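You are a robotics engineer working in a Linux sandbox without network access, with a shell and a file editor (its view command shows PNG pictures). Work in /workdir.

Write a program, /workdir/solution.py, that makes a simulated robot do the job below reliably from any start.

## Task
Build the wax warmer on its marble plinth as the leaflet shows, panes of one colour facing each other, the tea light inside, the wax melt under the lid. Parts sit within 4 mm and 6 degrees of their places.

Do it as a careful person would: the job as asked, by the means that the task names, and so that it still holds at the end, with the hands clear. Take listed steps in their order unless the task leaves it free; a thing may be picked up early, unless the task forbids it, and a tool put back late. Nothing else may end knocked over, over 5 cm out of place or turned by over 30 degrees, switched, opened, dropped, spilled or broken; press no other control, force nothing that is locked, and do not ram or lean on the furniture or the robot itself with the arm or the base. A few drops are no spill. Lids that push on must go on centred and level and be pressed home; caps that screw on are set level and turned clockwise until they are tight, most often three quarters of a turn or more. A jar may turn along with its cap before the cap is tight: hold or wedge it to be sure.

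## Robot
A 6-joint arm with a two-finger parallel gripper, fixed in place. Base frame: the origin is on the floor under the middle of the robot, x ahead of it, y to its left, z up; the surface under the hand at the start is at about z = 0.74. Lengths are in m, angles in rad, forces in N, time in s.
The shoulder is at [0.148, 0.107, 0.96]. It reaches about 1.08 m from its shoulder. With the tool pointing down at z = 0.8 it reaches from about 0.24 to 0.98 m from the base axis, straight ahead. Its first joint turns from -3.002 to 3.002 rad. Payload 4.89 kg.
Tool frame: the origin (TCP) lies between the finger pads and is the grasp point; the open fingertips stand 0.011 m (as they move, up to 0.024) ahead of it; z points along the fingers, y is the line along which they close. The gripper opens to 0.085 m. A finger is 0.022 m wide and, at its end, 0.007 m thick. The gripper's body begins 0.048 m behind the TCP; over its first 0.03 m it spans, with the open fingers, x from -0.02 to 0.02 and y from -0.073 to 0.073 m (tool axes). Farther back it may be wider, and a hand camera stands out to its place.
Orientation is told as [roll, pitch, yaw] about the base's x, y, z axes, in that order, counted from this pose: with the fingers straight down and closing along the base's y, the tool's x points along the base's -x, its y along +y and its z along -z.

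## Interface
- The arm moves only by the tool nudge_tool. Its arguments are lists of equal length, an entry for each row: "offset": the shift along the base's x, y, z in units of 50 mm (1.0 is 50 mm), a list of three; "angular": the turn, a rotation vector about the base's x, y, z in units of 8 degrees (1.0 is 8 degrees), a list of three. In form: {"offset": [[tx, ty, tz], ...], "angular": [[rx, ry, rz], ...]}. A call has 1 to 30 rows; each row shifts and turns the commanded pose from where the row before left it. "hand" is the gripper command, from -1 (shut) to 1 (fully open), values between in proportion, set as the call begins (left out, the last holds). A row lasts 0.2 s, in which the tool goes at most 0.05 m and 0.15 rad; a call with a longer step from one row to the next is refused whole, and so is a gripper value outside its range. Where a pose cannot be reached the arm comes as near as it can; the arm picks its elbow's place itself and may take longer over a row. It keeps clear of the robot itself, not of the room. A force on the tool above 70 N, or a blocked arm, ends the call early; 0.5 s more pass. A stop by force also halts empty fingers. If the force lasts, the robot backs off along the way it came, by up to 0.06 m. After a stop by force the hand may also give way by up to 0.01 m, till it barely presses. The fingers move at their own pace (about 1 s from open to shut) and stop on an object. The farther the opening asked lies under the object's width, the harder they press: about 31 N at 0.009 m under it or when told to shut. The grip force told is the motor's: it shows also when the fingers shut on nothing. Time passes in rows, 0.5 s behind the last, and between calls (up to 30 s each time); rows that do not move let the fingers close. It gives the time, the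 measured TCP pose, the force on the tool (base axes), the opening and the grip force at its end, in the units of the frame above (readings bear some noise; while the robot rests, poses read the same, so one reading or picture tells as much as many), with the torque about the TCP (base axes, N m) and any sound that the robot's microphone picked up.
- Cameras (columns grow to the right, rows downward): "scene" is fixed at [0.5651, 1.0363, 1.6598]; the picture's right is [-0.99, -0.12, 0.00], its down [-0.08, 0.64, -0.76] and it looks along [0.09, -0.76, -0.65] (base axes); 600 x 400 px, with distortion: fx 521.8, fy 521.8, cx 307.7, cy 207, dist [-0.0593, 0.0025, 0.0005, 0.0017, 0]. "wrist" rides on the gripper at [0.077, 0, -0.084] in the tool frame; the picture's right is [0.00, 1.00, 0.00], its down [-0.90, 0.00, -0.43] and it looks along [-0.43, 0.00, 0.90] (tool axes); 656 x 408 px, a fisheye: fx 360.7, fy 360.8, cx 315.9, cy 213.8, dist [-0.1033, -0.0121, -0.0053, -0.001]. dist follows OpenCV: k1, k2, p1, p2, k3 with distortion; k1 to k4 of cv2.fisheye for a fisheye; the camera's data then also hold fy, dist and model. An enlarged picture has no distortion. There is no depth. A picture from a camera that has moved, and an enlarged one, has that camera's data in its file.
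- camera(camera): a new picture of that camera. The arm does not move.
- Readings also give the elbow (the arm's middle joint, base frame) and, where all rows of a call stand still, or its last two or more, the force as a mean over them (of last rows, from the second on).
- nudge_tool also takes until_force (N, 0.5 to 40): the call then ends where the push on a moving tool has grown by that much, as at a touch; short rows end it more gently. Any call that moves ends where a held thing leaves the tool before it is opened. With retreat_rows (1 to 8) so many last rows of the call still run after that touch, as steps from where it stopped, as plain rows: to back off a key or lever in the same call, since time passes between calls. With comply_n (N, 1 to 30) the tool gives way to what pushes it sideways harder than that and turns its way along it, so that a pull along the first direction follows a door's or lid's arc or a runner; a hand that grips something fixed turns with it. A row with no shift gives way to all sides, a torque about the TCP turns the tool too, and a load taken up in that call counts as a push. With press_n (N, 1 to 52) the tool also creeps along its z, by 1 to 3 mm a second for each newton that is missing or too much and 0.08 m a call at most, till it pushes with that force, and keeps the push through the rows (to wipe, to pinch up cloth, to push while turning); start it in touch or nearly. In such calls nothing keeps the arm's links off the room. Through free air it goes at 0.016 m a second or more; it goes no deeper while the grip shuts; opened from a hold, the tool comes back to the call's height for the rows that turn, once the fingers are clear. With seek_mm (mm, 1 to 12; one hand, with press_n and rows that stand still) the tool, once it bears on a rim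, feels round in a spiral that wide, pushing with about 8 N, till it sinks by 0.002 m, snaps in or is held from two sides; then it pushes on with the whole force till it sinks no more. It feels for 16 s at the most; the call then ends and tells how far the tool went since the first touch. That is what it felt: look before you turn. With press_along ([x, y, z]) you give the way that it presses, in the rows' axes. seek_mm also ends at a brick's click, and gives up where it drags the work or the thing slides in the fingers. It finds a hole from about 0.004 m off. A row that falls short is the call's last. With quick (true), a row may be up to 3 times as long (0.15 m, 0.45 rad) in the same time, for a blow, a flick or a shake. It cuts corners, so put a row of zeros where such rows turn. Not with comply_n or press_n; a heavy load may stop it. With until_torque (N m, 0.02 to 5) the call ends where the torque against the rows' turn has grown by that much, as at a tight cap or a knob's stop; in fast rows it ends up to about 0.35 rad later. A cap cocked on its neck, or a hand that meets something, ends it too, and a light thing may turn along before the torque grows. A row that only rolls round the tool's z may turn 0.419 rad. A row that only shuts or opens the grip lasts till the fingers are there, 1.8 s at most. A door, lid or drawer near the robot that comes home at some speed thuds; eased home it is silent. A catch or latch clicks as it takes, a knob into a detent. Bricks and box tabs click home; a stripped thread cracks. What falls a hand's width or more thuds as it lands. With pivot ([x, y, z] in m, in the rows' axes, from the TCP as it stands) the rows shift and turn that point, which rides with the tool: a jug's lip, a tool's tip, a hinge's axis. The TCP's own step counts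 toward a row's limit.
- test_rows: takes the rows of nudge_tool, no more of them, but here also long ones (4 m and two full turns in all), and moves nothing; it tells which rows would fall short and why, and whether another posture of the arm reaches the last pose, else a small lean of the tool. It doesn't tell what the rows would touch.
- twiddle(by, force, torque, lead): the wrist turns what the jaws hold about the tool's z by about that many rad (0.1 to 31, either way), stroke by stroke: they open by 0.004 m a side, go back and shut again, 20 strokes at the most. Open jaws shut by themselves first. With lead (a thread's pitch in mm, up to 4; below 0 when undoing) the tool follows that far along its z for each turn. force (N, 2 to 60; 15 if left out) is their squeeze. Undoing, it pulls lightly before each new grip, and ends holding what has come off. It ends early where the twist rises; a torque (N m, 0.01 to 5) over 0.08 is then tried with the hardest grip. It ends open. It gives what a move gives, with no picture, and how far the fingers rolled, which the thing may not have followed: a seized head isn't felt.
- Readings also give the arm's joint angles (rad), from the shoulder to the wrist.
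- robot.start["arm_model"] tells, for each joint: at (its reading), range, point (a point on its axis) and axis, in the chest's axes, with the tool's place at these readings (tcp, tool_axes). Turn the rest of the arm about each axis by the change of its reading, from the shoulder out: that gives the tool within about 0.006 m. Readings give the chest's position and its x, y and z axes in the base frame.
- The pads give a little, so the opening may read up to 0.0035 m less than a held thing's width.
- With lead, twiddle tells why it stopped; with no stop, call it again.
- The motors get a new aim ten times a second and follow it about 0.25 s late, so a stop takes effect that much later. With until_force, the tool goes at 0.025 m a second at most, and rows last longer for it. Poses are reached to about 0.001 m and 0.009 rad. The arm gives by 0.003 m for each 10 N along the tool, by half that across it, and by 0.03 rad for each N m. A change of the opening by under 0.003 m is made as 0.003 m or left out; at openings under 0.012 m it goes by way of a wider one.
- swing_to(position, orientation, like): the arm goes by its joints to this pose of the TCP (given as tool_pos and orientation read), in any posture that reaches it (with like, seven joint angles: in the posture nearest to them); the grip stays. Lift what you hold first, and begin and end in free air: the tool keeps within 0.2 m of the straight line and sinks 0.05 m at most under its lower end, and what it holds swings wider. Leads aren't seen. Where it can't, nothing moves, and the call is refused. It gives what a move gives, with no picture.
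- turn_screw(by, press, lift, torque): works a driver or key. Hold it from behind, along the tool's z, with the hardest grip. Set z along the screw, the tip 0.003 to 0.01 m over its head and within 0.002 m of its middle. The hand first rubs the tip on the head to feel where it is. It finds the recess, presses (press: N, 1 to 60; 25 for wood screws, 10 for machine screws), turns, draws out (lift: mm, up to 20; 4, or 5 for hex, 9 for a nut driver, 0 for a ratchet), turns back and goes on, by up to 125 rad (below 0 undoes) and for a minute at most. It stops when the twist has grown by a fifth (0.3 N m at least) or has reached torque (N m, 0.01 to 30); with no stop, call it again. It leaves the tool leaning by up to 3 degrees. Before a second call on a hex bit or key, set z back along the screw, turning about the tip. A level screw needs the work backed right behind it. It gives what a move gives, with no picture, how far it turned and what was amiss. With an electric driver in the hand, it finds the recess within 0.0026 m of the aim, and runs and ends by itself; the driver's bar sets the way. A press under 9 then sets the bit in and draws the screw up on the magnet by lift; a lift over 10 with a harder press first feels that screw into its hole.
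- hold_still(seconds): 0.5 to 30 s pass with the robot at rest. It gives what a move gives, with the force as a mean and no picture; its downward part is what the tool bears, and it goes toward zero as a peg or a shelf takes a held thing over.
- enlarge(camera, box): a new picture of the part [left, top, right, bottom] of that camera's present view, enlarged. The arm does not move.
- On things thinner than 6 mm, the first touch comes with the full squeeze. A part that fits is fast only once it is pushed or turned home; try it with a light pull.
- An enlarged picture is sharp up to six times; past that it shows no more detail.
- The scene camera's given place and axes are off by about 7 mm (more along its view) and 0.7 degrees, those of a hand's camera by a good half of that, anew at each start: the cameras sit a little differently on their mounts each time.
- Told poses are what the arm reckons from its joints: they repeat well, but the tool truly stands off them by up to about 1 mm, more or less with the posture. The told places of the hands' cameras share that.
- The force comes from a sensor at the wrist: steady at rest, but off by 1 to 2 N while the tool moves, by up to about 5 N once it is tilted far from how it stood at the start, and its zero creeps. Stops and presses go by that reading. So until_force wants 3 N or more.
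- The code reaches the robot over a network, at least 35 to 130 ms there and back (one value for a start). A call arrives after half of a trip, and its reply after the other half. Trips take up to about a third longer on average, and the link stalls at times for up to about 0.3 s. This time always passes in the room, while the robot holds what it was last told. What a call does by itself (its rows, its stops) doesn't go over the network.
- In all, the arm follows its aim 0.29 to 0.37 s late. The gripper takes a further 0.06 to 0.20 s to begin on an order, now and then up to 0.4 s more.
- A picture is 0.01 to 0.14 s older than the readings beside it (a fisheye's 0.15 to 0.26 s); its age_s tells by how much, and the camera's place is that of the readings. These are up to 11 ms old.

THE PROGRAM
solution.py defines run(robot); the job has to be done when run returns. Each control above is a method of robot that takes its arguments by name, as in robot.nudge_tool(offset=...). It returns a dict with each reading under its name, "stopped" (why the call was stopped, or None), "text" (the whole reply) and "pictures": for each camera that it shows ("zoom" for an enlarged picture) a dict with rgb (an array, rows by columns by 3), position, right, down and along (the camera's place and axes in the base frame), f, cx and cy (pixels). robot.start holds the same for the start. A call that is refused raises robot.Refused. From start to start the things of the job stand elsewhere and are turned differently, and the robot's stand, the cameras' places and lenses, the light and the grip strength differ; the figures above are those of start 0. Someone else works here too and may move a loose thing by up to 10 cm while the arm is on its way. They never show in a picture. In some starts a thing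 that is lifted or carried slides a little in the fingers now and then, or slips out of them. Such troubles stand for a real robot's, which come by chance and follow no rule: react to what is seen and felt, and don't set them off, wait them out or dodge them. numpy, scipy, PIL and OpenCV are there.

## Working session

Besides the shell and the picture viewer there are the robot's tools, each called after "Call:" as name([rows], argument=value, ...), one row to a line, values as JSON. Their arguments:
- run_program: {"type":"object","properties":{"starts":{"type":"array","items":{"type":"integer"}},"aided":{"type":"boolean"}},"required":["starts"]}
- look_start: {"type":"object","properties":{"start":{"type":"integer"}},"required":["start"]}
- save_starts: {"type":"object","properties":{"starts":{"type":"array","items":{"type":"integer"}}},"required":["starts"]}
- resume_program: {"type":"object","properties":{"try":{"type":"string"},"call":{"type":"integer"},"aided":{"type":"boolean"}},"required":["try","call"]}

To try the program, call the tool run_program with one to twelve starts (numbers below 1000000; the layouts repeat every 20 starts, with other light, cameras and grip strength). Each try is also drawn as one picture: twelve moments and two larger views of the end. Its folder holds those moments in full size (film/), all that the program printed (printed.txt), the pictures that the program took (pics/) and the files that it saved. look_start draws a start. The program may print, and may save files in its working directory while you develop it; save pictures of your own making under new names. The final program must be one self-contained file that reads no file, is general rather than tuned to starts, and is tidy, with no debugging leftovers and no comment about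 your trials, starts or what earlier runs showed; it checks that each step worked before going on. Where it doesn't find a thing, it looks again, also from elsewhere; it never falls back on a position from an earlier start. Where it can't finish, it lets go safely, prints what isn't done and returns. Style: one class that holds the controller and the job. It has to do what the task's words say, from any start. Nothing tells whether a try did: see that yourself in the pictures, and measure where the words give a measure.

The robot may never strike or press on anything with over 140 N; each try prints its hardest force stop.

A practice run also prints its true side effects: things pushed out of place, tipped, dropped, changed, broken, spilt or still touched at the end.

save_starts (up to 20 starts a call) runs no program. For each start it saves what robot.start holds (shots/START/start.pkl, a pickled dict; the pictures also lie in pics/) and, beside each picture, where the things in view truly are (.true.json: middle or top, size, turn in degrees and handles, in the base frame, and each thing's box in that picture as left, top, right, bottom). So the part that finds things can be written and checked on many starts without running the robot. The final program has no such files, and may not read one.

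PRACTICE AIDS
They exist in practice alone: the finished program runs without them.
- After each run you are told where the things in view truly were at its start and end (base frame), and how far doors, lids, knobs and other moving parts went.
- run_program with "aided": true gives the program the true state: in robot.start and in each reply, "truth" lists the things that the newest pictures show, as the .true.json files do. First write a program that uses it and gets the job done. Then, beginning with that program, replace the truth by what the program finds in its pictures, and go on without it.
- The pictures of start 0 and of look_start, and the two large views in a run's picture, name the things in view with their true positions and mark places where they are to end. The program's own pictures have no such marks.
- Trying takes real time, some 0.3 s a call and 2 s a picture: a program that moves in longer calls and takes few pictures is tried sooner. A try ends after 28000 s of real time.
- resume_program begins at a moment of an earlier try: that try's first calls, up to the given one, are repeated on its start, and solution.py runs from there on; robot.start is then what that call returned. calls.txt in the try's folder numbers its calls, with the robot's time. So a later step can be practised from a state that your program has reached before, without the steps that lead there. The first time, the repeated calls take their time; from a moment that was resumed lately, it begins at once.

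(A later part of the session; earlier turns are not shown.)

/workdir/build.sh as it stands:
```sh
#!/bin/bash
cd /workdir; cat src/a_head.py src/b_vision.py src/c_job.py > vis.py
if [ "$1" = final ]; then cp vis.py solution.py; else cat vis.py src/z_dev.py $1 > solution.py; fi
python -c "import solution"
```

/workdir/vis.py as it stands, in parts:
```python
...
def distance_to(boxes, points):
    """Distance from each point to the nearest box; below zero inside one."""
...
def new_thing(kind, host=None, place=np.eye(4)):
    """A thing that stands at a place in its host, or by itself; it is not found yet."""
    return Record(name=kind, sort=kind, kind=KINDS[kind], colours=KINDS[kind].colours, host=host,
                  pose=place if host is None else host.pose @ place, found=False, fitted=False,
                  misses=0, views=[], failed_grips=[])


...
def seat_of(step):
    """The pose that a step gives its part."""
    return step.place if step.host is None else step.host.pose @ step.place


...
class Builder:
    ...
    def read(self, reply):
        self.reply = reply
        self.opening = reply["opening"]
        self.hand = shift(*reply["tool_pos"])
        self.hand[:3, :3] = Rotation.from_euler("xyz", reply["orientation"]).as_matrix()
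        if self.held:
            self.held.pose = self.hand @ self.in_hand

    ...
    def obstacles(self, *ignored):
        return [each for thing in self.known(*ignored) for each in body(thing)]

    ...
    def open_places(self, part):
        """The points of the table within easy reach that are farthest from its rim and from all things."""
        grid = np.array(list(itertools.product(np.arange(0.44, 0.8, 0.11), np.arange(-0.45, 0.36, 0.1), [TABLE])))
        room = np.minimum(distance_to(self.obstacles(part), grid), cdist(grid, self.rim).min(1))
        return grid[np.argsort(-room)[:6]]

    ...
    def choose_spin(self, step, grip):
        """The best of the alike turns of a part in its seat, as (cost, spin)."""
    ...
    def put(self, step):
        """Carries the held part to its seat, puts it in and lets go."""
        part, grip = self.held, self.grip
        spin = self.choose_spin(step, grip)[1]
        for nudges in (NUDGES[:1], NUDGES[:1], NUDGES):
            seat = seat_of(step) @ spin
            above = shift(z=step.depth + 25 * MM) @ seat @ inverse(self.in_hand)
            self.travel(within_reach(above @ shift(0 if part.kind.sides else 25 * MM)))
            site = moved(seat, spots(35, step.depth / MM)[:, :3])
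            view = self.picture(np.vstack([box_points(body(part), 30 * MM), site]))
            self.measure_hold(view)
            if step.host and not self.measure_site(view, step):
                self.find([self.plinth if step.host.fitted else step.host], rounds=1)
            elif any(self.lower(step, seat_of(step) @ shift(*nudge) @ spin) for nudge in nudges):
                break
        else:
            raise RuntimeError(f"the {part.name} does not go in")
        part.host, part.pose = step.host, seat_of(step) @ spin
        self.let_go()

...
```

```bash
cd /workdir && mkdir -p old/src_023 && cp src/* old/src_023/ && python - <<'E'
import re
p='src/a_head.py'; s=open(p).read()
s=s.replace("misses=0, views=[], failed_grips=[])","misses=0, views=[], failed_grips=[], failed_places=[])")
open(p,'w').write(s)
p='src/c_job.py'; s=open(p).read()
s=s.replace('''        """The points of the table within easy reach that are farthest from its rim and from all things."""
''','''        """The points of the table within easy reach that are farthest from its rim, from all things and
        from where the part could not be put."""
''')
s=s.replace('''        room = np.minimum(distance_to(self.obstacles(part), grid), cdist(grid, self.rim).min(1))
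''','''        shunned = np.vstack([self.rim] + part.failed_places)
        room = np.minimum(distance_to(self.obstacles(part), grid), cdist(grid, shunned).min(1))
''')
s=s.replace('''        spin = self.choose_spin(step, grip)[1]
        for nudges''','''        spin = self.choose_spin(step, grip)[1]
        part.failed_places.append(seat_of(step)[:3, 3])
        for nudges''')
s=s.replace('''        part.host, part.pose = step.host, seat_of(step) @ spin
''','''        part.host, part.pose, part.failed_places = step.host, seat_of(step) @ spin, []
''')
open(p,'w').write(s)
E
./build.sh && diff old/src_023/c_job.py src/c_job.py; awk 'length>120{print FILENAME": "FNR}' vis.py; python -m pyflakes vis.py 2>&1 | head; cat src/z_dev.py; python - <<'E'
import ast,re
s=open('/workdir/vis.py').read()
t=ast.parse(s)
names=[n.name for n in ast.walk(t) if isinstance(n,(ast.FunctionDef,ast.ClassDef))]
names+=[x.id for n in t.body if isinstance(n,ast.Assign) for tg in n.targets for x in ast.walk(tg) if isinstance(x,ast.Name)]
names+=[(a.asname or a.name) for n in t.body if isinstance(n,(ast.Import,ast.ImportFrom)) for a in n.names]
for n in names:
    if len(re.findall(r'\b'+re.escape(n)+r'\b',s))<2: print('unused',n)
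E
```

```text
418c418,419
<         """The points of the table within easy reach that are farthest from its rim and from all things."""
---
>         """The points of the table within easy reach that are farthest from its rim, from all things and
>         from where the part could not be put."""
420c421,422
<         room = np.minimum(distance_to(self.obstacles(part), grid), cdist(grid, self.rim).min(1))
---
>         shunned = np.vstack([self.rim] + part.failed_places)
>         room = np.minimum(distance_to(self.obstacles(part), grid), cdist(grid, shunned).min(1))
636a639
>         part.failed_places.append(seat_of(step)[:3, 3])
650c653
<         part.host, part.pose = step.host, seat_of(step) @ spin
---
>         part.host, part.pose, part.failed_places = step.host, seat_of(step) @ spin, []
python3.13: No module named pyflakes


# ======== development only
import pickle, time, traceback
from PIL import Image
LOG = []; SHOTS = []; B = [None]
def six(p): return np.r_[p[:3,3]*1000,np.degrees(Rotation.from_matrix(p[:3,:3]).as_rotvec())].round(1).tolist()
def note(*a): LOG.append('%6.1f '%B[0].reply['time']+' '.join(str(x) for x in a))
def overlay(view,edges,pose,col=(0,255,255)):
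    im=view.rgb.copy(); rows=showing(view,edges,pose)
    if len(rows):
        for u,v in project(view,moved(pose,rows[:,:3])): cv2.circle(im,(int(round(u*8)),int(round(v*8))),7,col,-1,cv2.LINE_AA,3)
    return im
_fit=fit
def fit(views,edges,start,spread,*a,**k):
    r=_fit(views,edges,start,spread,*a,**k)
    n=len(SHOTS); SHOTS.append(dict(views=[dict({k:x for k,x in vars(v).items() if k not in('fields','image','smooth_rgb','rgb')},key=int(v.rgb.sum())) for v in views[:6]],
        edges=edges.astype(np.float32),start=start,spread=spread,a=a,k=k,pose=r.pose,q=r.quality,n=r.points,where=[f.name for f in traceback.extract_stack()[-7:-1] if f.name not in('g','<lambda>','<listcomp>')]))
    note('  fit#%d'%n,len(edges),np.array(spread).tolist(),'d',six(inverse(start)@r.pose),'q %.2f n %d'%(r.quality,r.points))
    Image.fromarray(overlay(views[0],edges,r.pose)).save('fit%03d.jpg'%n,quality=88)
    return r
def _wrap(name,after=None):
    f=getattr(Builder,name)
    def g(self,*a,**k):
        lab=[getattr(x,'name',None) or getattr(getattr(x,'part',None),'name',None) for x in a]
        if not after: note(name,*[l for l in lab if l])
        t=time.process_time()
        try: r=f(self,*a,**k)
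        except RuntimeError as e:
            note(name,'RAISES',e); raise
        if after: note(' ',name,*[l for l in lab if l],after(self,a,r),'cpu %.1f'%(time.process_time()-t))
        return r
    setattr(Builder,name,g)
for _n in ('install','approach','take','put','find','survey','search','look_for','set_down','withdraw','drag_clear'): _wrap(_n)
_wrap('seek',lambda s,a,r:(a[1].found,six(a[1].pose)))
_wrap('calibrate_camera',lambda s,a,r:(r,six(s.correction),six(s.plinth.pose)))
_wrap('settle',lambda s,a,r:six(inverse(a[0]@shift(*(a[1] if len(a)>1 else (0,0,0))))@s.hand@shift(*(a[1] if len(a)>1 else (0,0,0)))))
_wrap('feel',lambda s,a,r:(r,'left',six(inverse(a[0])@s.hand)[:3],'F',s.reply['wrist_force'],s.reply['moment']))
_wrap('travel',lambda s,a,r:six(s.hand))
_wrap('set_opening',lambda s,a,r:(round(a[0],4),s.opening,s.reply['grip_force']))
_wrap('is_seated',lambda s,a,r:r)
_wrap('spot',lambda s,a,r:(r,six(a[0].pose)))
_wrap('measure_hold',lambda s,a,r:(r,six(s.in_hand)))
_read=Builder.read
def read(self,reply):
    _read(self,reply); B[0]=self
    if reply['stopped'] and 'force' not in reply['stopped']: note(reply['text'].replace('\n',' | ')[-300:])
    if reply['stopped'] and 'force' not in reply['stopped']: note('STOP',reply['stopped'],six(self.hand))
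    if 'hud' in reply['text'] or 'ound' in reply['text']: note('SOUND',[l for l in reply['text'].split('\n') if 'hud' in l or 'ound' in l])
Builder.read=read
_run=run
def run(robot):
    try: _run(robot)
    except Exception:
        LOG.append(traceback.format_exc()); print(traceback.format_exc()[-600:])
    pickle.dump(SHOTS,open('fits.pkl','wb'))
    open('log.txt','w').write('\n'.join(LOG)+'\n')

_wrap('lower',lambda s,a,r:r)
_wrap('choose_grip',lambda s,a,r:r and (round(r[0].width,3),six(r[0].pose),r[1].host and r[1].host.name))
_wrap('look_for',lambda s,a,r:(six(middle_of(a[0].part)),'tilt %.0f'%np.degrees(tilt_of(a[0].part.pose)),a[0].part.host and a[0].part.host.name))
unused __init__
```

Call:
run_program(starts=[64,65,66,67,68,69,70,71,72,73,74,75])

```text
start 64: the program ran to its end; ended at 564 s after 274 calls; force stops 0; side effects: none; picture: runs/024_start64/film.png
truly, at the start (base frame, m): marble plinth middle [0.81, 0.02, 0.754], turned 5.0 degrees; grooved post middle [0.576, 0.042, 0.81], turned -66.0 degrees; grooved post middle [0.596, -0.002, 0.81], turned -66.0 degrees; grooved post middle [0.62, 0.061, 0.81], turned -66.0 degrees; grooved post middle [0.639, 0.018, 0.81], turned -66.0 degrees; orange pane middle [0.516, -0.115, 0.792], turned -18.0 degrees; green pane middle [0.503, -0.153, 0.792], turned -18.0 degrees; orange pane middle [0.49, -0.191, 0.792], turned -18.0 degrees; green pane middle [0.478, -0.229, 0.792], turned -18.0 degrees; top frame middle [0.433, 0.326, 0.747], turned 59.0 degrees; candle cup middle [0.669, -0.515, 0.751], turned -96.0 degrees; cream tea light middle [0.782, -0.204, 0.747], turned -7.0 degrees; melting dish middle [0.73, -0.348, 0.753], turned -149.0 degrees; wax melt middle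 [0.584, -0.366, 0.749], turned -1.0 degrees; pierced lid middle [0.644, 0.238, 0.759], turned 113.0 degrees; post block middle [0.608, 0.03, 0.755], turned -66.0 degrees
truly, at the end (base frame, m): marble plinth middle [0.81, 0.02, 0.754], turned 5.0 degrees; grooved post middle [0.76, 0.062, 0.81], turned 6.0 degrees; grooved post middle [0.768, -0.03, 0.81], turned -85.0 degrees; grooved post middle [0.852, 0.07, 0.81], turned -85.0 degrees; grooved post middle [0.86, -0.022, 0.81], turned -86.0 degrees; orange pane middle [0.814, -0.026, 0.812], turned 5.0 degrees; green pane middle [0.765, 0.016, 0.812], turned -85.0 degrees; top frame middle [0.81, 0.02, 0.863], turned 94.0 degrees; melting dish middle [0.81, 0.021, 0.875], turned -145.0 degrees; pierced lid middle [0.809, 0.021, 0.9], turned 118.0 degrees; post block middle [0.608, 0.03, 0.755], turned -66.0 degrees; leaflet middle [1.004, -0.069, 0.873], turned -88.0 degrees; pane stand middle [0.497, -0.172, 0.753], turned -18.0 degrees

start 65: the program ran to its end; ended at 570 s after 274 calls; force stops 0; side effects: none; picture: runs/024_start65/film.png
truly, at the start (base frame, m): marble plinth middle [0.828, -0.136, 0.754], turned -87.0 degrees; grooved post middle [0.577, -0.009, 0.81], turned -77.0 degrees; grooved post middle [0.588, -0.056, 0.81], turned -77.0 degrees; grooved post middle [0.624, 0.001, 0.81], turned -77.0 degrees; grooved post middle [0.635, -0.046, 0.81], turned -77.0 degrees; orange pane middle [0.737, -0.28, 0.792], turned 29.0 degrees; green pane middle [0.756, -0.315, 0.792], turned 29.0 degrees; orange pane middle [0.776, -0.35, 0.792], turned 29.0 degrees; green pane middle [0.795, -0.385, 0.792], turned 29.0 degrees; top frame middle [0.636, 0.145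, 0.747], turned -118.0 degrees; candle cup middle [0.632, -0.22, 0.751], turned -56.0 degrees; cream tea light middle [0.6, -0.377, 0.747], turned 58.0 degrees; melting dish middle [0.793, -0.491, 0.753], turned -64.0 degrees; wax melt middle [0.504, -0.586, 0.749], turned 39.0 degrees; pierced lid middle [0.564, 0.321, 0.759], turned -22.0 degrees
truly, at the end (base frame, m): marble plinth middle [0.828, -0.136, 0.754], turned -87.0 degrees; grooved post middle [0.779, -0.093, 0.81], turned 3.0 degrees; grooved post middle [0.784, -0.185, 0.81], turned -86.0 degrees; grooved post middle [0.871, -0.088, 0.81], turned -88.0 degrees; grooved post middle [0.877, -0.179, 0.81], turned -85.0 degrees; orange pane middle [0.831, -0.183, 0.812], turned 3.0 degrees; green pane middle [0.781, -0.139, 0.812], turned -87.0 degrees; top frame middle [0.828, -0.137, 0.863], turned -87.0 degrees; melting dish middle [0.828, -0.137, 0.875], turned -60.0 degrees; pierced lid middle [0.828, -0.137, 0.9], turned -19.0 degrees; post block middle [0.606, -0.027, 0.755], turned -77.0 degrees; pane stand middle [0.766, -0.332, 0.753], turned 29.0 degrees; leaflet middle [1.081, -0.112, 0.873], turned -99.0 degrees

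start 66: the program ran to its end; ended at 715 s after 358 calls; force stops 0; side effects: none; picture: runs/024_start66/film.png
truly, at the start (base frame, m): marble plinth middle [0.772, -0.16, 0.754], turned -93.0 degrees; grooved post middle [0.594, -0.054, 0.81], turned -122.0 degrees; grooved post middle [0.569, -0.095, 0.81], turned -122.0 degrees; grooved post middle [0.635, -0.08, 0.81], turned -122.0 degrees; grooved post middle [0.61, -0.121, 0.81], turned -122.0 degrees; orange pane middle [0.738, -0.285, 0.792], turned 6.0 degrees; green pane middle [0.742, -0.325, 0.792], turned 6.0 degrees; orange pane middle [0.746, -0.365, 0.792], turned 6.0 degrees; green pane middle [0.75, -0.405, 0.792], turned 6.0 degrees; top frame middle [0.576, 0.133, 0.747], turned -158.0 degrees; candle cup middle [0.889, -0.323, 0.751], turned 9.0 degrees; cream tea light middle [0.701, -0.636, 0.747], turned 171.0 degrees; melting dish middle [0.568, -0.503, 0.753], turned 5.0 degrees; wax melt middle [0.622, -0.376, 0.749], turned -90.0 degrees; pierced lid middle [0.721, 0.301, 0.759], turned -14.0 degrees; post block middle [0.602, -0.088, 0.755], turned -122.0 degrees
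truly, at the end (base frame, m): marble plinth middle [0.772, -0.16, 0.754], turned -93.0 degrees; grooved post middle [0.73, -0.112, 0.81], turned 177.0 degrees; grooved post middle [0.724, -0.204, 0.81], turned -94.0 degrees; grooved post middle [0.821, -0.117, 0.81], turned -92.0 degrees; grooved post middle [0.816, -0.209, 0.81], turned -94.0 degrees; orange pane middle [0.77, -0.207, 0.812], turned -4.0 degrees; green pane middle [0.727, -0.158, 0.812], turned 86.0 degrees; top frame middle [0.772, -0.161, 0.863], turned 177.0 degrees; melting dish middle [0.772, -0.161, 0.875], turned 3.0 degrees; pierced lid middle [0.773, -0.161, 0.9], turned -14.0 degrees; post block middle [0.602, -0.088, 0.755], turned -122.0 degrees; pane stand middle [0.744, -0.345, 0.753], turned 6.0 degrees; leaflet middle [1.004, -0.02, 0.873], turned -84.0 degrees
Trying again: the green pane has left the fingers.
Trying again: the lid has left the fingers.
Trying again: the lid has left the fingers.

start 67: the program ran to its end; ended at 554 s after 271 calls; force stops 0; side effects: none; picture: runs/024_start67/film.png
truly, at the start (base frame, m): marble plinth middle [0.626, 0.003, 0.754], turned 178.0 degrees; grooved post middle [0.648, 0.174, 0.81], turned -73.0 degrees; grooved post middle [0.662, 0.128, 0.81], turned -73.0 degrees; grooved post middle [0.694, 0.188, 0.81], turned -73.0 degrees; grooved post middle [0.708, 0.142, 0.81], turned -73.0 degrees; orange pane middle [0.625, -0.129, 0.792], turned -7.0 degrees; green pane middle [0.621, -0.168, 0.792], turned -7.0 degrees; orange pane middle [0.616, -0.208, 0.792], turned -7.0 degrees; green pane middle [0.612, -0.248, 0.792], turned -7.0 degrees; top frame middle [0.693, 0.337, 0.747], turned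 -19.0 degrees; candle cup middle [0.442, -0.095, 0.751], turned 45.0 degrees; cream tea light middle [0.801, -0.396, 0.747], turned 130.0 degrees; melting dish middle [0.783, -0.144, 0.753], turned -141.0 degrees; wax melt middle [0.826, -0.294, 0.749], turned 103.0 degrees; pierced lid middle [0.413, 0.287, 0.759], turned -140.0 degrees; pane stand middle [0.619, -0.188, 0.753], turned -7.0 degrees
truly, at the end (base frame, m): marble plinth middle [0.626, 0.003, 0.754], turned 178.0 degrees; grooved post middle [0.581, 0.051, 0.81], turned -2.0 degrees; grooved post middle [0.579, -0.041, 0.81], turned -92.0 degrees; grooved post middle [0.673, 0.048, 0.81], turned -93.0 degrees; grooved post middle [0.67, -0.044, 0.81], turned -90.0 degrees; orange pane middle [0.627, 0.049, 0.812], turned -2.0 degrees; green pane middle [0.58, 0.004, 0.812], turned 89.0 degrees; top frame middle [0.626, 0.003, 0.863], turned -2.0 degrees; melting dish middle [0.625, 0.004, 0.875], turned -143.0 degrees; pierced lid middle [0.626, 0.004, 0.9], turned -146.0 degrees; pane stand middle [0.619, -0.188, 0.753], turned -7.0 degrees; post block middle [0.678, 0.158, 0.755], turned -73.0 degrees

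start 68: the program ran to its end; ended at 716 s after 364 calls; force stops 0; side effects: none; picture: runs/024_start68/film.png
truly, at the start (base frame, m): marble plinth middle [0.709, -0.152, 0.754], turned 85.0 degrees; grooved post middle [0.617, 0.017, 0.81], turned -75.0 degrees; grooved post middle [0.629, -0.03, 0.81], turned -75.0 degrees; grooved post middle [0.663, 0.029, 0.81], turned -75.0 degrees; grooved post middle [0.675, -0.018, 0.81], turned -75.0 degrees; orange pane middle [0.715, -0.271, 0.792], turned -1.0 degrees; green pane middle [0.714, -0.311, 0.792], turned -1.0 degrees; orange pane middle [0.713, -0.351, 0.792], turned -1.0 degrees; green pane middle [0.712, -0.391, 0.792], turned -1.0 degrees; top frame middle [0.738, 0.18, 0.747], turned -81.0 degrees; candle cup middle [0.579, -0.232, 0.751], turned 132.0 degrees; cream tea light middle [0.757, -0.597, 0.747], turned -108.0 degrees; melting dish middle [0.566, -0.38, 0.753], turned -62.0 degrees; wax melt middle [0.865, -0.493, 0.749], turned 79.0 degrees; pierced lid middle [0.824, 0.022, 0.759], turned 112.0 degrees; pane stand middle [0.713, -0.331, 0.753], turned -1.0 degrees
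truly, at the end (base frame, m): marble plinth middle [0.709, -0.152, 0.754], turned 85.0 degrees; grooved post middle [0.667, -0.102, 0.81], turned -6.0 degrees; grooved post middle [0.659, -0.193, 0.81], turned -95.0 degrees; grooved post middle [0.759, -0.11, 0.81], turned -95.0 degrees; grooved post middle [0.751, -0.202, 0.81], turned -95.0 degrees; orange pane middle [0.705, -0.198, 0.812], turned -5.0 degrees; green pane middle [0.663, -0.148, 0.812], turned 85.0 degrees; top frame middle [0.709, -0.152, 0.863], turned -95.0 degrees; melting dish middle [0.709, -0.152, 0.875], turned -67.0 degrees; pierced lid middle [0.709, -0.153, 0.9], turned 107.0 degrees; post block middle [0.646, 0.0, 0.755], turned -75.0 degrees; pane stand middle [0.713, -0.331, 0.753], turned -1.0 degrees
Trying again: the top frame has left the fingers.
Trying again: the top frame does not go in.

start 69: the program ran to its end; ended at 557 s after 273 calls; force stops 0; side effects: none; picture: runs/024_start69/film.png
truly, at the start (base frame, m): marble plinth middle [0.641, -0.099, 0.754], turned 173.0 degrees; grooved post middle [0.596, 0.079, 0.81], turned -90.0 degrees; grooved post middle [0.596, 0.031, 0.81], turned -90.0 degrees; grooved post middle [0.644, 0.079, 0.81], turned -90.0 degrees; grooved post middle [0.644, 0.031, 0.81], turned -90.0 degrees; orange pane middle [0.677, -0.239, 0.792], turned 17.0 degrees; green pane middle [0.689, -0.277, 0.792], turned 17.0 degrees; orange pane middle [0.701, -0.315, 0.792], turned 17.0 degrees; green pane middle [0.713, -0.353, 0.792], turned 17.0 degrees; top frame middle [0.777, 0.138, 0.747], turned -11.0 degrees; candle cup middle [0.513, -0.342, 0.751], turned -135.0 degrees; cream tea light middle [0.619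, -0.607, 0.747], turned -105.0 degrees; melting dish middle [0.703, -0.492, 0.753], turned 21.0 degrees; wax melt middle [0.562, -0.442, 0.749], turned -131.0 degrees; pierced lid middle [0.542, 0.158, 0.759], turned -176.0 degrees; pane stand middle [0.695, -0.296, 0.753], turned 17.0 degrees
truly, at the end (base frame, m): marble plinth middle [0.641, -0.099, 0.754], turned 173.0 degrees; grooved post middle [0.601, -0.048, 0.81], turned 173.0 degrees; grooved post middle [0.59, -0.139, 0.81], turned -97.0 degrees; grooved post middle [0.692, -0.059, 0.81], turned -97.0 degrees; grooved post middle [0.681, -0.151, 0.81], turned -97.0 degrees; orange pane middle [0.646, -0.053, 0.812], turned -7.0 degrees; green pane middle [0.595, -0.093, 0.812], turned 83.0 degrees; top frame middle [0.641, -0.099, 0.863], turned -7.0 degrees; melting dish middle [0.64, -0.099, 0.875], turned 14.0 degrees; pierced lid middle [0.64, -0.099, 0.9], turned 177.0 degrees; post block middle [0.62, 0.055, 0.755], turned -90.0 degrees; pane stand middle [0.695, -0.296, 0.753], turned 17.0 degrees

start 70: the program ran to its end; ended at 617 s after 299 calls; force stops 0; side effects: none; picture: runs/024_start70/film.png
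truly, at the start (base frame, m): marble plinth middle [0.601, -0.096, 0.754], turned 71.0 degrees; grooved post middle [0.536, 0.082, 0.81], turned -96.0 degrees; grooved post middle [0.53, 0.035, 0.81], turned -96.0 degrees; grooved post middle [0.583, 0.077, 0.81], turned -96.0 degrees; grooved post middle [0.578, 0.029, 0.81], turned -96.0 degrees; orange pane middle [0.586, -0.231, 0.792], turned -4.0 degrees; green pane middle [0.583, -0.271, 0.792], turned -4.0 degrees; orange pane middle [0.581, -0.311, 0.792], turned -4.0 degrees; green pane middle [0.578, -0.351, 0.792], turned -4.0 degrees; top frame middle [0.551, 0.244, 0.747], turned 104.0 degrees; candle cup middle [0.72, -0.526, 0.751], turned -5.0 degrees; cream tea light middle [0.79, -0.212, 0.747], turned -48.0 degrees; melting dish middle [0.776, -0.1, 0.753], turned -45.0 degrees; wax melt middle [0.563, -0.423, 0.749], turned 165.0 degrees; pierced lid middle [0.682, 0.456, 0.759], turned -8.0 degrees; pane stand middle [0.582, -0.291, 0.753], turned -4.0 degrees
truly, at the end (base frame, m): marble plinth middle [0.601, -0.096, 0.754], turned 71.0 degrees; grooved post middle [0.573, -0.038, 0.81], turned 161.0 degrees; grooved post middle [0.543, -0.125, 0.81], turned -110.0 degrees; grooved post middle [0.66, -0.068, 0.81], turned -110.0 degrees; grooved post middle [0.63, -0.155, 0.81], turned -108.0 degrees; orange pane middle [0.616, -0.053, 0.812], turned -19.0 degrees; green pane middle [0.558, -0.081, 0.812], turned 71.0 degrees; top frame middle [0.601, -0.097, 0.863], turned 71.0 degrees; melting dish middle [0.6, -0.097, 0.875], turned -79.0 degrees; pierced lid middle [0.6, -0.097, 0.9], turned -12.0 degrees; post block middle [0.557, 0.056, 0.755], turned -96.0 degrees; pane stand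 middle [0.582, -0.291, 0.753], turned -4.0 degrees
Trying again: the post has left the fingers.

start 71: the program ran to its end; ended at 568 s after 271 calls; force stops 0; side effects: none; picture: runs/024_start71/film.png
truly, at the start (base frame, m): marble plinth middle [0.83, -0.24, 0.754], turned -115.0 degrees; grooved post middle [0.632, 0.014, 0.81], turned -84.0 degrees; grooved post middle [0.637, -0.034, 0.81], turned -84.0 degrees; grooved post middle [0.68, 0.019, 0.81], turned -84.0 degrees; grooved post middle [0.685, -0.028, 0.81], turned -84.0 degrees; orange pane middle [0.582, -0.211, 0.792], turned -32.0 degrees; green pane middle [0.56, -0.245, 0.792], turned -32.0 degrees; orange pane middle [0.539, -0.279, 0.792], turned -32.0 degrees; green pane middle [0.518, -0.313, 0.792], turned -32.0 degrees; top frame middle [0.715, 0.168, 0.747], turned 4.0 degrees; candle cup middle [0.819, -0.479, 0.751], turned 71.0 degrees; cream tea light middle [0.616, -0.447, 0.747], turned -91.0 degrees; melting dish middle [0.621, -0.567, 0.753], turned -122.0 degrees; wax melt middle [0.854, -0.568, 0.749], turned 8.0 degrees; pierced lid middle [0.479, 0.207, 0.759], turned 15.0 degrees; post block middle [0.659, -0.007, 0.755], turned -84.0 degrees
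truly, at the end (base frame, m): marble plinth middle [0.83, -0.24, 0.754], turned -115.0 degrees; grooved post middle [0.808, -0.179, 0.81], turned -25.0 degrees; grooved post middle [0.769, -0.263, 0.81], turned -115.0 degrees; grooved post middle [0.891, -0.217, 0.81], turned -116.0 degrees; grooved post middle [0.853, -0.301, 0.81], turned -114.0 degrees; orange pane middle [0.85, -0.198, 0.812], turned -25.0 degrees; green pane middle [0.788, -0.221, 0.812], turned 65.0 degrees; top frame middle [0.831, -0.239, 0.863], turned -25.0 degrees; melting dish middle [0.83, -0.239, 0.875], turned -132.0 degrees; pierced lid middle [0.829, -0.238, 0.9], turned 21.0 degrees; pane stand middle [0.55, -0.262, 0.753], turned -32.0 degrees; post block middle [0.659, -0.007, 0.755], turned -84.0 degrees; leaflet middle [1.053, -0.079, 0.873], turned -89.0 degrees

start 72: the program ran to its end; ended at 618 s after 294 calls; force stops 0; side effects: none; picture: runs/024_start72/film.png
truly, at the start (base frame, m): marble plinth middle [0.84, 0.027, 0.754], turned 81.0 degrees; grooved post middle [0.589, 0.083, 0.81], turned -97.0 degrees; grooved post middle [0.583, 0.035, 0.81], turned -97.0 degrees; grooved post middle [0.636, 0.078, 0.81], turned -97.0 degrees; grooved post middle [0.631, 0.03, 0.81], turned -97.0 degrees; orange pane middle [0.607, -0.107, 0.792], turned 19.0 degrees; green pane middle [0.62, -0.145, 0.792], turned 19.0 degrees; orange pane middle [0.633, -0.183, 0.792], turned 19.0 degrees; green pane middle [0.646, -0.221, 0.792], turned 19.0 degrees; top frame middle [0.676, 0.245, 0.747], turned 6.0 degrees; candle cup middle [0.738, -0.436, 0.751], turned -48.0 degrees; cream tea light middle [0.446, -0.256, 0.747], turned -67.0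 degrees; melting dish middle [0.804, -0.592, 0.753], turned 173.0 degrees; wax melt middle [0.751, -0.202, 0.749], turned 160.0 degrees; pierced lid middle [0.803, 0.35, 0.759], turned 28.0 degrees; post block middle [0.61, 0.057, 0.755], turned -97.0 degrees
truly, at the end (base frame, m): marble plinth middle [0.84, 0.027, 0.754], turned 81.0 degrees; grooved post middle [0.803, 0.08, 0.81], turned 171.0 degrees; grooved post middle [0.788, -0.011, 0.81], turned -100.0 degrees; grooved post middle [0.893, 0.065, 0.81], turned -100.0 degrees; grooved post middle [0.879, -0.026, 0.81], turned -99.0 degrees; orange pane middle [0.834, -0.019, 0.812], turned -9.0 degrees; green pane middle [0.796, 0.034, 0.812], turned 81.0 degrees; top frame middle [0.841, 0.027, 0.863], turned -9.0 degrees; melting dish middle [0.84, 0.026, 0.875], turned -165.0 degrees; pierced lid middle [0.84, 0.027, 0.9], turned 35.0 degrees; post block middle [0.61, 0.057, 0.755], turned -97.0 degrees; pane stand middle [0.626, -0.164, 0.753], turned 19.0 degrees; leaflet middle [1.071, -0.064, 0.873], turned -96.0 degrees

start 73: the program ran to its end; ended at 648 s after 318 calls; force stops 0; side effects: none; picture: runs/024_start73/film.png
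truly, at the start (base frame, m): marble plinth middle [0.745, -0.106, 0.754], turned 91.0 degrees; grooved post middle [0.535, -0.01, 0.81], turned -83.0 degrees; grooved post middle [0.541, -0.058, 0.81], turned -83.0 degrees; grooved post middle [0.583, -0.005, 0.81], turned -83.0 degrees; grooved post middle [0.588, -0.052, 0.81], turned -83.0 degrees; orange pane middle [0.614, -0.238, 0.792], turned 14.0 degrees; green pane middle [0.624, -0.277, 0.792], turned 14.0 degrees; orange pane middle [0.633, -0.316, 0.792], turned 14.0 degrees; green pane middle [0.643, -0.354, 0.792], turned 14.0 degrees; top frame middle [0.691, 0.184, 0.747], turned -41.0 degrees; candle cup middle [0.748, -0.253, 0.751], turned 137.0 degrees; cream tea light middle [0.594, -0.146, 0.747], turned 8.0 degrees; melting dish middle [0.423, -0.435, 0.753], turned -18.0 degrees; wax melt middle [0.851, -0.448, 0.749], turned -26.0 degrees; pierced lid middle [0.453, 0.325, 0.759], turned 25.0 degrees; post block middle [0.562, -0.031, 0.755], turned -83.0 degrees
truly, at the end (base frame, m): marble plinth middle [0.745, -0.106, 0.754], turned 91.0 degrees; grooved post middle [0.698, -0.061, 0.81], turned 2.0 degrees; grooved post middle [0.7, -0.153, 0.81], turned -91.0 degrees; grooved post middle [0.79, -0.059, 0.81], turned -89.0 degrees; grooved post middle [0.792, -0.151, 0.81], turned -90.0 degrees; orange pane middle [0.746, -0.152, 0.812], turned 0.0 degrees; green pane middle [0.7, -0.107, 0.812], turned -89.0 degrees; top frame middle [0.745, -0.106, 0.863], turned 1.0 degrees; melting dish middle [0.745, -0.106, 0.875], turned -12.0 degrees; pierced lid middle [0.745, -0.106, 0.9], turned 29.0 degrees; post block middle [0.562, -0.031, 0.755], turned -83.0 degrees; pane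 stand middle [0.629, -0.296, 0.753], turned 14.0 degrees; leaflet middle [1.017, -0.036, 0.873], turned -90.0 degrees
Trying again: the top frame has left the fingers.
Trying again: the lid has left the fingers.

start 74: the program ran to its end; ended at 633 s after 308 calls; force stops 0; side effects: none; picture: runs/024_start74/film.png
truly, at the start (base frame, m): marble plinth middle [0.832, -0.124, 0.754], turned 13.0 degrees; grooved post middle [0.662, 0.133, 0.81], turned -60.0 degrees; grooved post middle [0.686, 0.092, 0.81], turned -60.0 degrees; grooved post middle [0.703, 0.157, 0.81], turned -60.0 degrees; grooved post middle [0.728, 0.116, 0.81], turned -60.0 degrees; orange pane middle [0.679, -0.183, 0.792], turned -8.0 degrees; green pane middle [0.673, -0.223, 0.792], turned -8.0 degrees; orange pane middle [0.668, -0.263, 0.792], turned -8.0 degrees; green pane middle [0.662, -0.302, 0.792], turned -8.0 degrees; top frame middle [0.62, -0.053, 0.747], turned 155.0 degrees; candle cup middle [0.446, -0.339, 0.751], turned -163.0 degrees; cream tea light middle [0.835, -0.45, 0.747], turned 132.0 degrees; melting dish middle [0.714, -0.4, 0.753], turned 116.0 degrees; wax melt middle [0.831, -0.293, 0.749], turned -16.0 degrees; pierced lid middle [0.661, 0.319, 0.759], turned 141.0 degrees; pane stand middle [0.671, -0.243, 0.753], turned -8.0 degrees
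truly, at the end (base frame, m): marble plinth middle [0.832, -0.124, 0.754], turned 13.0 degrees; grooved post middle [0.777, -0.089, 0.81], turned 13.0 degrees; grooved post middle [0.797, -0.178, 0.81], turned -77.0 degrees; grooved post middle [0.867, -0.069, 0.81], turned -78.0 degrees; grooved post middle [0.887, -0.159, 0.81], turned -78.0 degrees; orange pane middle [0.822, -0.079, 0.812], turned 13.0 degrees; green pane middle [0.787, -0.134, 0.812], turned -77.0 degrees; top frame middle [0.832, -0.123, 0.863], turned -168.0 degrees; melting dish middle [0.831, -0.124, 0.875], turned 113.0 degrees; pierced lid middle [0.831, -0.124, 0.9], turned 138.0 degrees; pane stand middle [0.671, -0.243, 0.753], turned -8.0 degrees; post block middle [0.695, 0.124, 0.755], turned -60.0 degrees; leaflet middle [1.05, -0.089, 0.873], turned -94.0 degrees
Trying again: the orange pane has left the fingers.

start 75: the program ran to its end; ended at 638 s after 292 calls; force stops 0; side effects: none; picture: runs/024_start75/film.png
truly, at the start (base frame, m): marble plinth middle [0.68, -0.059, 0.754], turned -163.0 degrees; grooved post middle [0.803, 0.012, 0.81], turned -87.0 degrees; grooved post middle [0.805, -0.036, 0.81], turned -87.0 degrees; grooved post middle [0.851, 0.014, 0.81], turned -87.0 degrees; grooved post middle [0.853, -0.034, 0.81], turned -87.0 degrees; orange pane middle [0.714, -0.215, 0.792], turned -1.0 degrees; green pane middle [0.713, -0.255, 0.792], turned -1.0 degrees; orange pane middle [0.712, -0.295, 0.792], turned -1.0 degrees; green pane middle [0.711, -0.335, 0.792], turned -1.0 degrees; top frame middle [0.622, 0.304, 0.747], turned 13.0 degrees; candle cup middle [0.911, -0.422, 0.751], turned -32.0 degrees; cream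 tea light middle [0.488, -0.214, 0.747], turned -33.0 degrees; melting dish middle [0.59, -0.502, 0.753], turned -68.0 degrees; wax melt middle [0.816, -0.183, 0.749], turned -66.0 degrees; pierced lid middle [0.849, 0.481, 0.759], turned 42.0 degrees; pane stand middle [0.712, -0.275, 0.753], turned -1.0 degrees
truly, at the end (base frame, m): marble plinth middle [0.68, -0.059, 0.754], turned -163.0 degrees; grooved post middle [0.623, -0.028, 0.81], turned 18.0 degrees; grooved post middle [0.65, -0.116, 0.81], turned -74.0 degrees; grooved post middle [0.711, -0.001, 0.81], turned -73.0 degrees; grooved post middle [0.738, -0.089, 0.81], turned -74.0 degrees; orange pane middle [0.667, -0.014, 0.812], turned 17.0 degrees; green pane middle [0.636, -0.072, 0.812], turned -73.0 degrees; top frame middle [0.681, -0.059, 0.863], turned 17.0 degrees; melting dish middle [0.681, -0.06, 0.875], turned -66.0 degrees; pierced lid middle [0.681, -0.06, 0.9], turned 43.0 degrees; post block middle [0.828, -0.011, 0.755], turned -87.0 degrees; pane stand middle [0.712, -0.275, 0.753], turned -1.0 degrees
```

View /workdir/runs/024_start68/film.png

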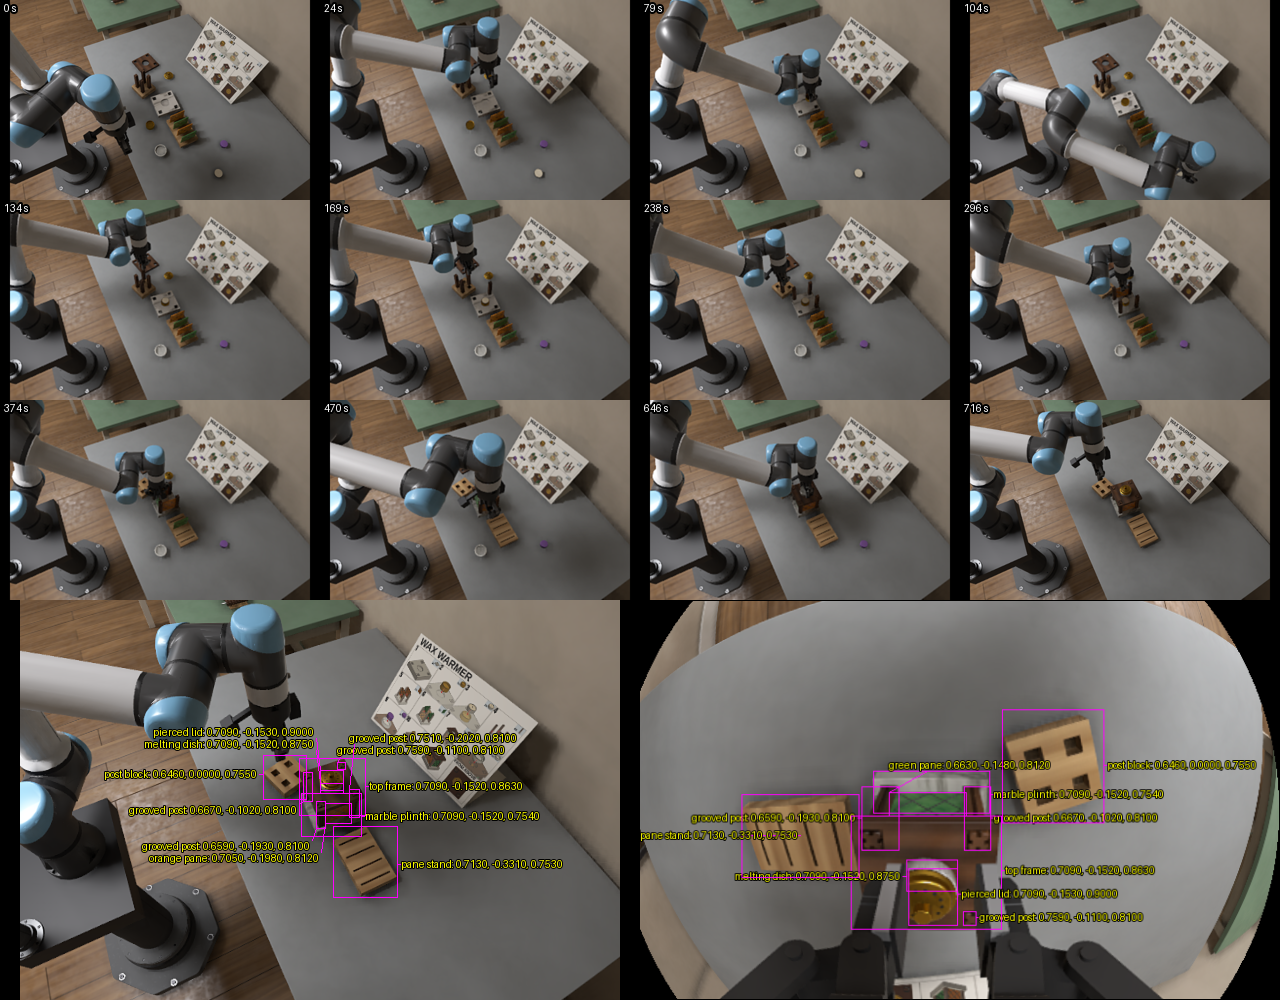

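```bash
cd /workdir && awk '/install top frame/,/install melting/' runs/024_start68/log.txt | cut -c1-190 | grep -v "fit#.*\[5, 5, 5" | head -150
```

```text
 428.5 install top frame
 428.5 approach top frame
 428.5   choose_grip top frame (0.043, [0.0, -42.5, 24.3, 0.0, 0.0, 0.0], 'plinth') cpu 0.0
 431.1   set_opening (0.057, 0.0576, 0.1) cpu 0.0
 435.5   travel [742.6, 137.9, 800.6, -0.1, -0.2, 9.0] cpu 0.1
 435.5   fit#80 587 [10, 10, 2, 0, 0, 5] d [1.0, -0.2, -0.6, 0.0, 0.0, 0.5] q 0.78 n 401
 435.5   spot top frame (True, [737.0, 180.0, 740.0, 0.0, 0.0, 9.5]) cpu 0.4
 435.5 take top frame
 437.5   settle [-0.2, 0.1, -0.6, -0.1, -0.1, -0.3] cpu 0.0
 440.3   feel (False, 'left', [0.2, 0.2, -0.8], 'F', [-0.2, 0.5, 0.1], [-0.08, -0.01, 0.01]) cpu 0.0
 442.4   set_opening (0.031, 0.0408, 25.6) cpu 0.0
 444.5 154] | elbow: [0.3411, 0.009, 1.2789] | joints allow a turn about the tool's z of: [3.142, -2.793] | chest position: [0.0002, 0.0001, 0.9598] | chest axes: [[1.0, 0.0, 0.0], [0.0, 1.0
 444.5 STOP stopped in row 6: the held thing left the tool; the commanded pose is now the measured one [743.8, 138.1, 788.5, -0.1, -0.1, 9.1]
 444.5 feel RAISES the top frame has left the fingers
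 444.5 take RAISES the top frame has left the fingers
 444.5 look_for top frame
 446.8   set_opening (0.085, 0.0852, 0.0) cpu 0.0
 446.8 find
 446.8 survey
 466.4   seek top frame (True, [736.0, 182.0, 740.0, -0.0, 0.0, 9.1]) cpu 1.5
 466.4   look_for top frame ([736.0, 182.0, 747.0, -0.0, 0.0, 9.1], 'tilt 0', None) cpu 1.7
 466.4 approach top frame
 466.4   choose_grip top frame (0.043, [-1.9, -42.5, 25.6, 0.0, 8.0, 0.0], 'plinth') cpu 0.1
 470.4   set_opening (0.057, 0.0573, 0.0) cpu 0.0
 474.6   travel [748.0, 140.1, 800.4, -0.5, 7.9, 9.2] cpu 0.1
 474.6   fit#81 587 [10, 10, 2, 0, 0, 5] d [0.0, -0.8, -0.5, -0.0, -0.0, 0.4] q 0.83 n 351
 474.6   spot top frame (True, [736.1, 181.2, 740.0, 0.0, 0.0, 9.5]) cpu 0.4
 474.6 take top frame
 479.7   settle [-0.1, -0.1, 0.6, 0.0, -0.3, 0.2] cpu 0.0
 482.2   feel (False, 'left', [0.7, -0.8, 0.5], 'F', [-0.3, -0.6, 0.5], [0.08, -0.06, -0.01]) cpu 0.0
 484.3   set_opening (0.031, 0.0417, 28.1) cpu 0.0
 486.2   feel (False, 'left', [0.5, -0.3, 0.6], 'F', [0.0, -0.5, -1.0], [0.01, -0.03, -0.01]) cpu 0.0
 486.2 put top frame
 490.3   travel [703.6, -194.3, 923.9, 0.6, 7.8, -5.1] cpu 0.1
 490.3   fit#82 587 [8, 1, 22, 1, 1, 1] d [-4.6, 0.8, -0.1, 0.7, -1.0, 1.3] q 0.49 n 324
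 490.3   fit#83 587 [12, 1, 22, 1, 20, 1] d [-5.4, 0.0, 0.6, 0.8, -1.9, 0.4] q 0.50 n 315
 490.3   measure_hold (None, [0.2, 43.3, -26.7, 0.6, -9.0, 1.4]) cpu 0.8
 490.3   fit#84 1554 [4.0, 4.0, 0.0, 0.0, 0.0, 1.5] d [0.4, -3.1, 0.0, 0.0, -0.0, 2.4] q 0.49 n 87
 493.1   settle [0.1, 0.0, 1.0, -0.1, -0.2, 0.3] cpu 0.0
 494.8   feel (True, 'left', [-2.3, -0.0, 19.8], 'F', [-0.2, -0.2, 0.4], [0.0, -0.07, -0.02]) cpu 0.0
 495.9   lower top frame False cpu 0.0
 497.3   travel [709.4, -198.6, 923.5, -0.5, 9.3, -4.1] cpu 0.0
 497.3   fit#85 587 [8, 1, 22, 1, 1, 1] d [0.5, 0.5, -0.2, -0.2, 1.0, 1.2] q 0.70 n 365
 497.3   fit#86 587 [12, 1, 22, 1, 20, 1] d [0.2, 0.7, -0.2, -0.5, 1.2, 1.4] q 0.75 n 367
 497.3   fit#87 587 [2, 1, 0, 1, 0, 1] d [0.2, 0.7, -0.1, -0.2, 0.0, 1.4] q 0.62 n 368
 497.3   measure_hold (None, [0.4, 44.0, -26.7, 0.4, -9.0, 2.8]) cpu 1.0
 497.3   fit#88 1554 [4.0, 4.0, 0.0, 0.0, 0.0, 1.5] d [-0.0, 0.0, 0.0, 0.0, -0.0, 0.0] q 0.00 n 0
 500.1   settle [-0.2, -0.2, -0.4, 0.1, 0.1, -0.3] cpu 0.0
 501.5   feel (True, 'left', [-3.4, -0.3, 19.9], 'F', [0.1, -0.5, 0.6], [0.02, -0.03, 0.0]) cpu 0.0
 502.4   lower top frame False cpu 0.0
 503.7   travel [708.3, -199.4, 923.7, -0.2, 9.1, -5.2] cpu 0.0
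 503.7   fit#89 587 [8, 1, 22, 1, 1, 1] d [-0.3, -0.2, -0.2, -0.3, 1.2, -0.0] q 0.76 n 369
 503.7   fit#90 587 [12, 1, 22, 1, 20, 1] d [-0.3, -0.2, -0.2, -0.3, 1.2, 0.0] q 0.76 n 369
 503.7   fit#91 587 [2, 1, 0, 1, 0, 1] d [-0.1, 0.2, -0.2, -0.2, 0.0, -0.2] q 0.65 n 368
 503.7   measure_hold (None, [0.3, 44.2, -26.9, 0.1, -9.0, 2.5]) cpu 0.8
 503.7   fit#92 1554 [4.0, 4.0, 0.0, 0.0, 0.0, 1.5] d [0.5, -0.0, -0.0, -0.0, -0.0, 0.3] q 0.88 n 48
 509.7   settle [0.2, 0.1, 0.3, -0.2, 0.4, 0.0] cpu 0.0
 511.4   feel (True, 'left', [-2.0, -0.1, 19.7], 'F', [-0.1, -1.0, -0.5], [0.1, -0.03, -0.04]) cpu 0.0
 512.5   lower top frame False cpu 0.0
 517.0   settle [0.1, 0.4, -0.4, -0.2, 0.1, -0.0] cpu 0.0
 518.7   feel (True, 'left', [-2.4, 0.3, 19.5], 'F', [-0.5, -1.0, 0.3], [0.11, -0.11, -0.01]) cpu 0.0
 519.8   lower top frame False cpu 0.0
 521.3   settle [-0.2, 0.2, 0.4, 0.2, -0.0, -0.3] cpu 0.0
 522.9   feel (True, 'left', [-3.1, 0.1, 18.8], 'F', [-0.4, -0.2, -0.4], [0.0, -0.09, -0.01]) cpu 0.0
 524.1   lower top frame False cpu 0.0
 528.6   settle [-0.2, 0.3, 0.1, -0.1, 0.1, 0.2] cpu 0.0
 530.2   feel (True, 'left', [-2.6, 0.4, 19.2], 'F', [-0.4, -1.1, -0.1], [0.17, -0.08, -0.02]) cpu 0.0
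 531.4   lower top frame False cpu 0.0
 535.9   settle [-0.4, 0.3, -0.2, -0.1, -0.2, 0.2] cpu 0.0
 537.6   feel (True, 'left', [-3.0, 0.4, 19.1], 'F', [-0.6, -0.4, 1.1], [0.2, -0.24, -0.01]) cpu 0.0
 538.7   lower top frame False cpu 0.0
 543.3   settle [-0.2, 0.7, -0.2, -0.0, -0.0, -0.1] cpu 0.0
 545.0   feel (True, 'left', [-3.1, 0.8, 19.2], 'F', [-0.4, -0.6, 0.9], [0.06, -0.09, -0.01]) cpu 0.0
 546.1   lower top frame False cpu 0.0
 550.6   settle [-0.1, 0.0, 0.3, -0.2, -0.2, 0.2] cpu 0.0
 552.3   feel (True, 'left', [-2.9, -0.1, 19.2], 'F', [0.2, -0.4, 1.1], [0.23, -0.07, 0.0]) cpu 0.0
 553.4   lower top frame False cpu 0.0
 556.5   settle [0.0, 0.1, -0.1, 0.1, 0.1, 0.1] cpu 0.0
 557.9   feel (True, 'left', [-2.7, 0.0, 19.2], 'F', [0.3, -0.6, 0.2], [0.04, 0.01, 0.01]) cpu 0.0
 559.1   lower top frame False cpu 0.0
 563.6   settle [-0.3, -0.5, 0.4, 0.1, 0.1, -0.4] cpu 0.0
 565.3   feel (True, 'left', [-2.8, -0.5, 18.8], 'F', [0.0, -0.6, 0.1], [0.07, -0.02, 0.0]) cpu 0.0
 566.4   lower top frame False cpu 0.0
 566.4 put RAISES the top frame does not go in
 566.4 set_down
 566.4 put top frame
 571.4   travel [760.6, 206.9, 792.4, 0.7, 9.7, -17.2] cpu 0.2
 571.4   fit#93 587 [8, 1, 22, 1, 1, 1] d [0.1, -0.5, 0.2, -0.2, 0.4, -0.1] q 0.81 n 366
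 571.4   fit#94 587 [12, 1, 22, 1, 20, 1] d [0.1, -0.6, 0.2, -0.2, 0.4, -0.1] q 0.82 n 366
 571.4   fit#95 587 [2, 1, 0, 1, 0, 1] d [0.2, -0.7, 0.1, 0.2, 0.0, -0.2] q 0.77 n 367
 571.4   measure_hold (None, [0.4, 43.5, -26.8, 0.3, -9.0, 2.3]) cpu 0.9
 575.7   settle [-0.1, -0.3, 0.4, -0.0, -0.2, 0.0] cpu 0.0
 577.6   feel (True, 'left', [-0.3, -0.1, 3.0], 'F', [-0.3, -0.2, 0.1], [0.08, 0.0, 0.02]) cpu 0.0
 577.6   lower top frame True cpu 0.0
 579.3   set_opening (0.052, 0.0519, 0.0) cpu 0.0
 581.4 approach top frame
 581.4   choose_grip top frame (0.043, [0.0, -42.5, 24.3, 0.0, 0.0, 0.0], 'plinth') cpu 0.0
 583.1   set_opening (0.057, 0.0567, 0.0) cpu 0.0
 584.7   travel [758.6, 209.4, 801.8, -0.6, 0.4, -15.1] cpu 0.0
 584.7   fit#96 587 [10, 10, 2, 0, 0, 5] d [0.5, 0.3, -0.6, 0.0, 0.0, 0.2] q 0.79 n 400
 584.7   spot top frame (True, [770.6, 250.1, 740.0, 0.0, 0.0, -14.8]) cpu 0.3
 584.7 take top frame
 589.8   settle [0.3, -0.3, 0.5, 0.1, 0.1, 0.3] cpu 0.0
 592.5   feel (False, 'left', [0.0, -0.4, 0.3], 'F', [-0.8, -0.4, 0.5], [0.05, -0.11, -0.01]) cpu 0.0
 594.5   set_opening (0.031, 0.0408, 27.0) cpu 0.0
 596.4   feel (False, 'left', [-0.3, -0.4, 0.3], 'F', [-0.2, -1.0, -1.8], [0.08, -0.01, -0.02]) cpu 0.0
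 596.4 put top frame
 600.8   travel [706.6, -198.3, 922.2, 0.1, 0.1, -2.6] cpu 0.1
 600.8   fit#97 587 [8, 1, 22, 1, 1, 1] d [-0.8, 1.4, -0.2, -0.1, -0.2, 0.3] q 0.75 n 355
 600.8   fit#98 587 [12, 1, 22, 1, 20, 1] d [-0.8, 1.4, -0.2, -0.1, -0.2, 0.3] q 0.75 n 355
 600.8   fit#99 587 [2, 1, 0, 1, 0, 1] d [-1.0, 1.4, -0.1, -0.2, -0.0, 0.3] q 0.74 n 355
 600.8   measure_hold (None, [-1.0, 43.9, -24.9, -0.2, -0.0, 0.3]) cpu 1.1
 600.8   fit#100 1554 [4.0, 4.0, 0.0, 0.0, 0.0, 1.5] d [-1.2, 3.7, -0.0, -0.0, -0.0, -2.8] q 0.55 n 148
 607.1   settle [-0.3, -0.1, 0.2, -0.2, 0.3, 0.5] cpu 0.0
 610.8   feel (True, 'left', [0.3, 0.2, 4.0], 'F', [-0.4, 0.1, 0.2], [-0.07, -0.11, 0.01]) cpu 0.0
 610.8   lower top frame True cpu 0.0
 612.5   set_opening (0.052, 0.0525, 0.1) cpu 0.0
 614.7   fit#101 587 [3, 3, 4, 4, 4, 4] d [0.3, -0.2, -0.4, -0.0, -0.2, 0.4] q 0.83 n 376
 614.7   is_seated top frame True cpu 0.3
 614.7 install melting dish
```

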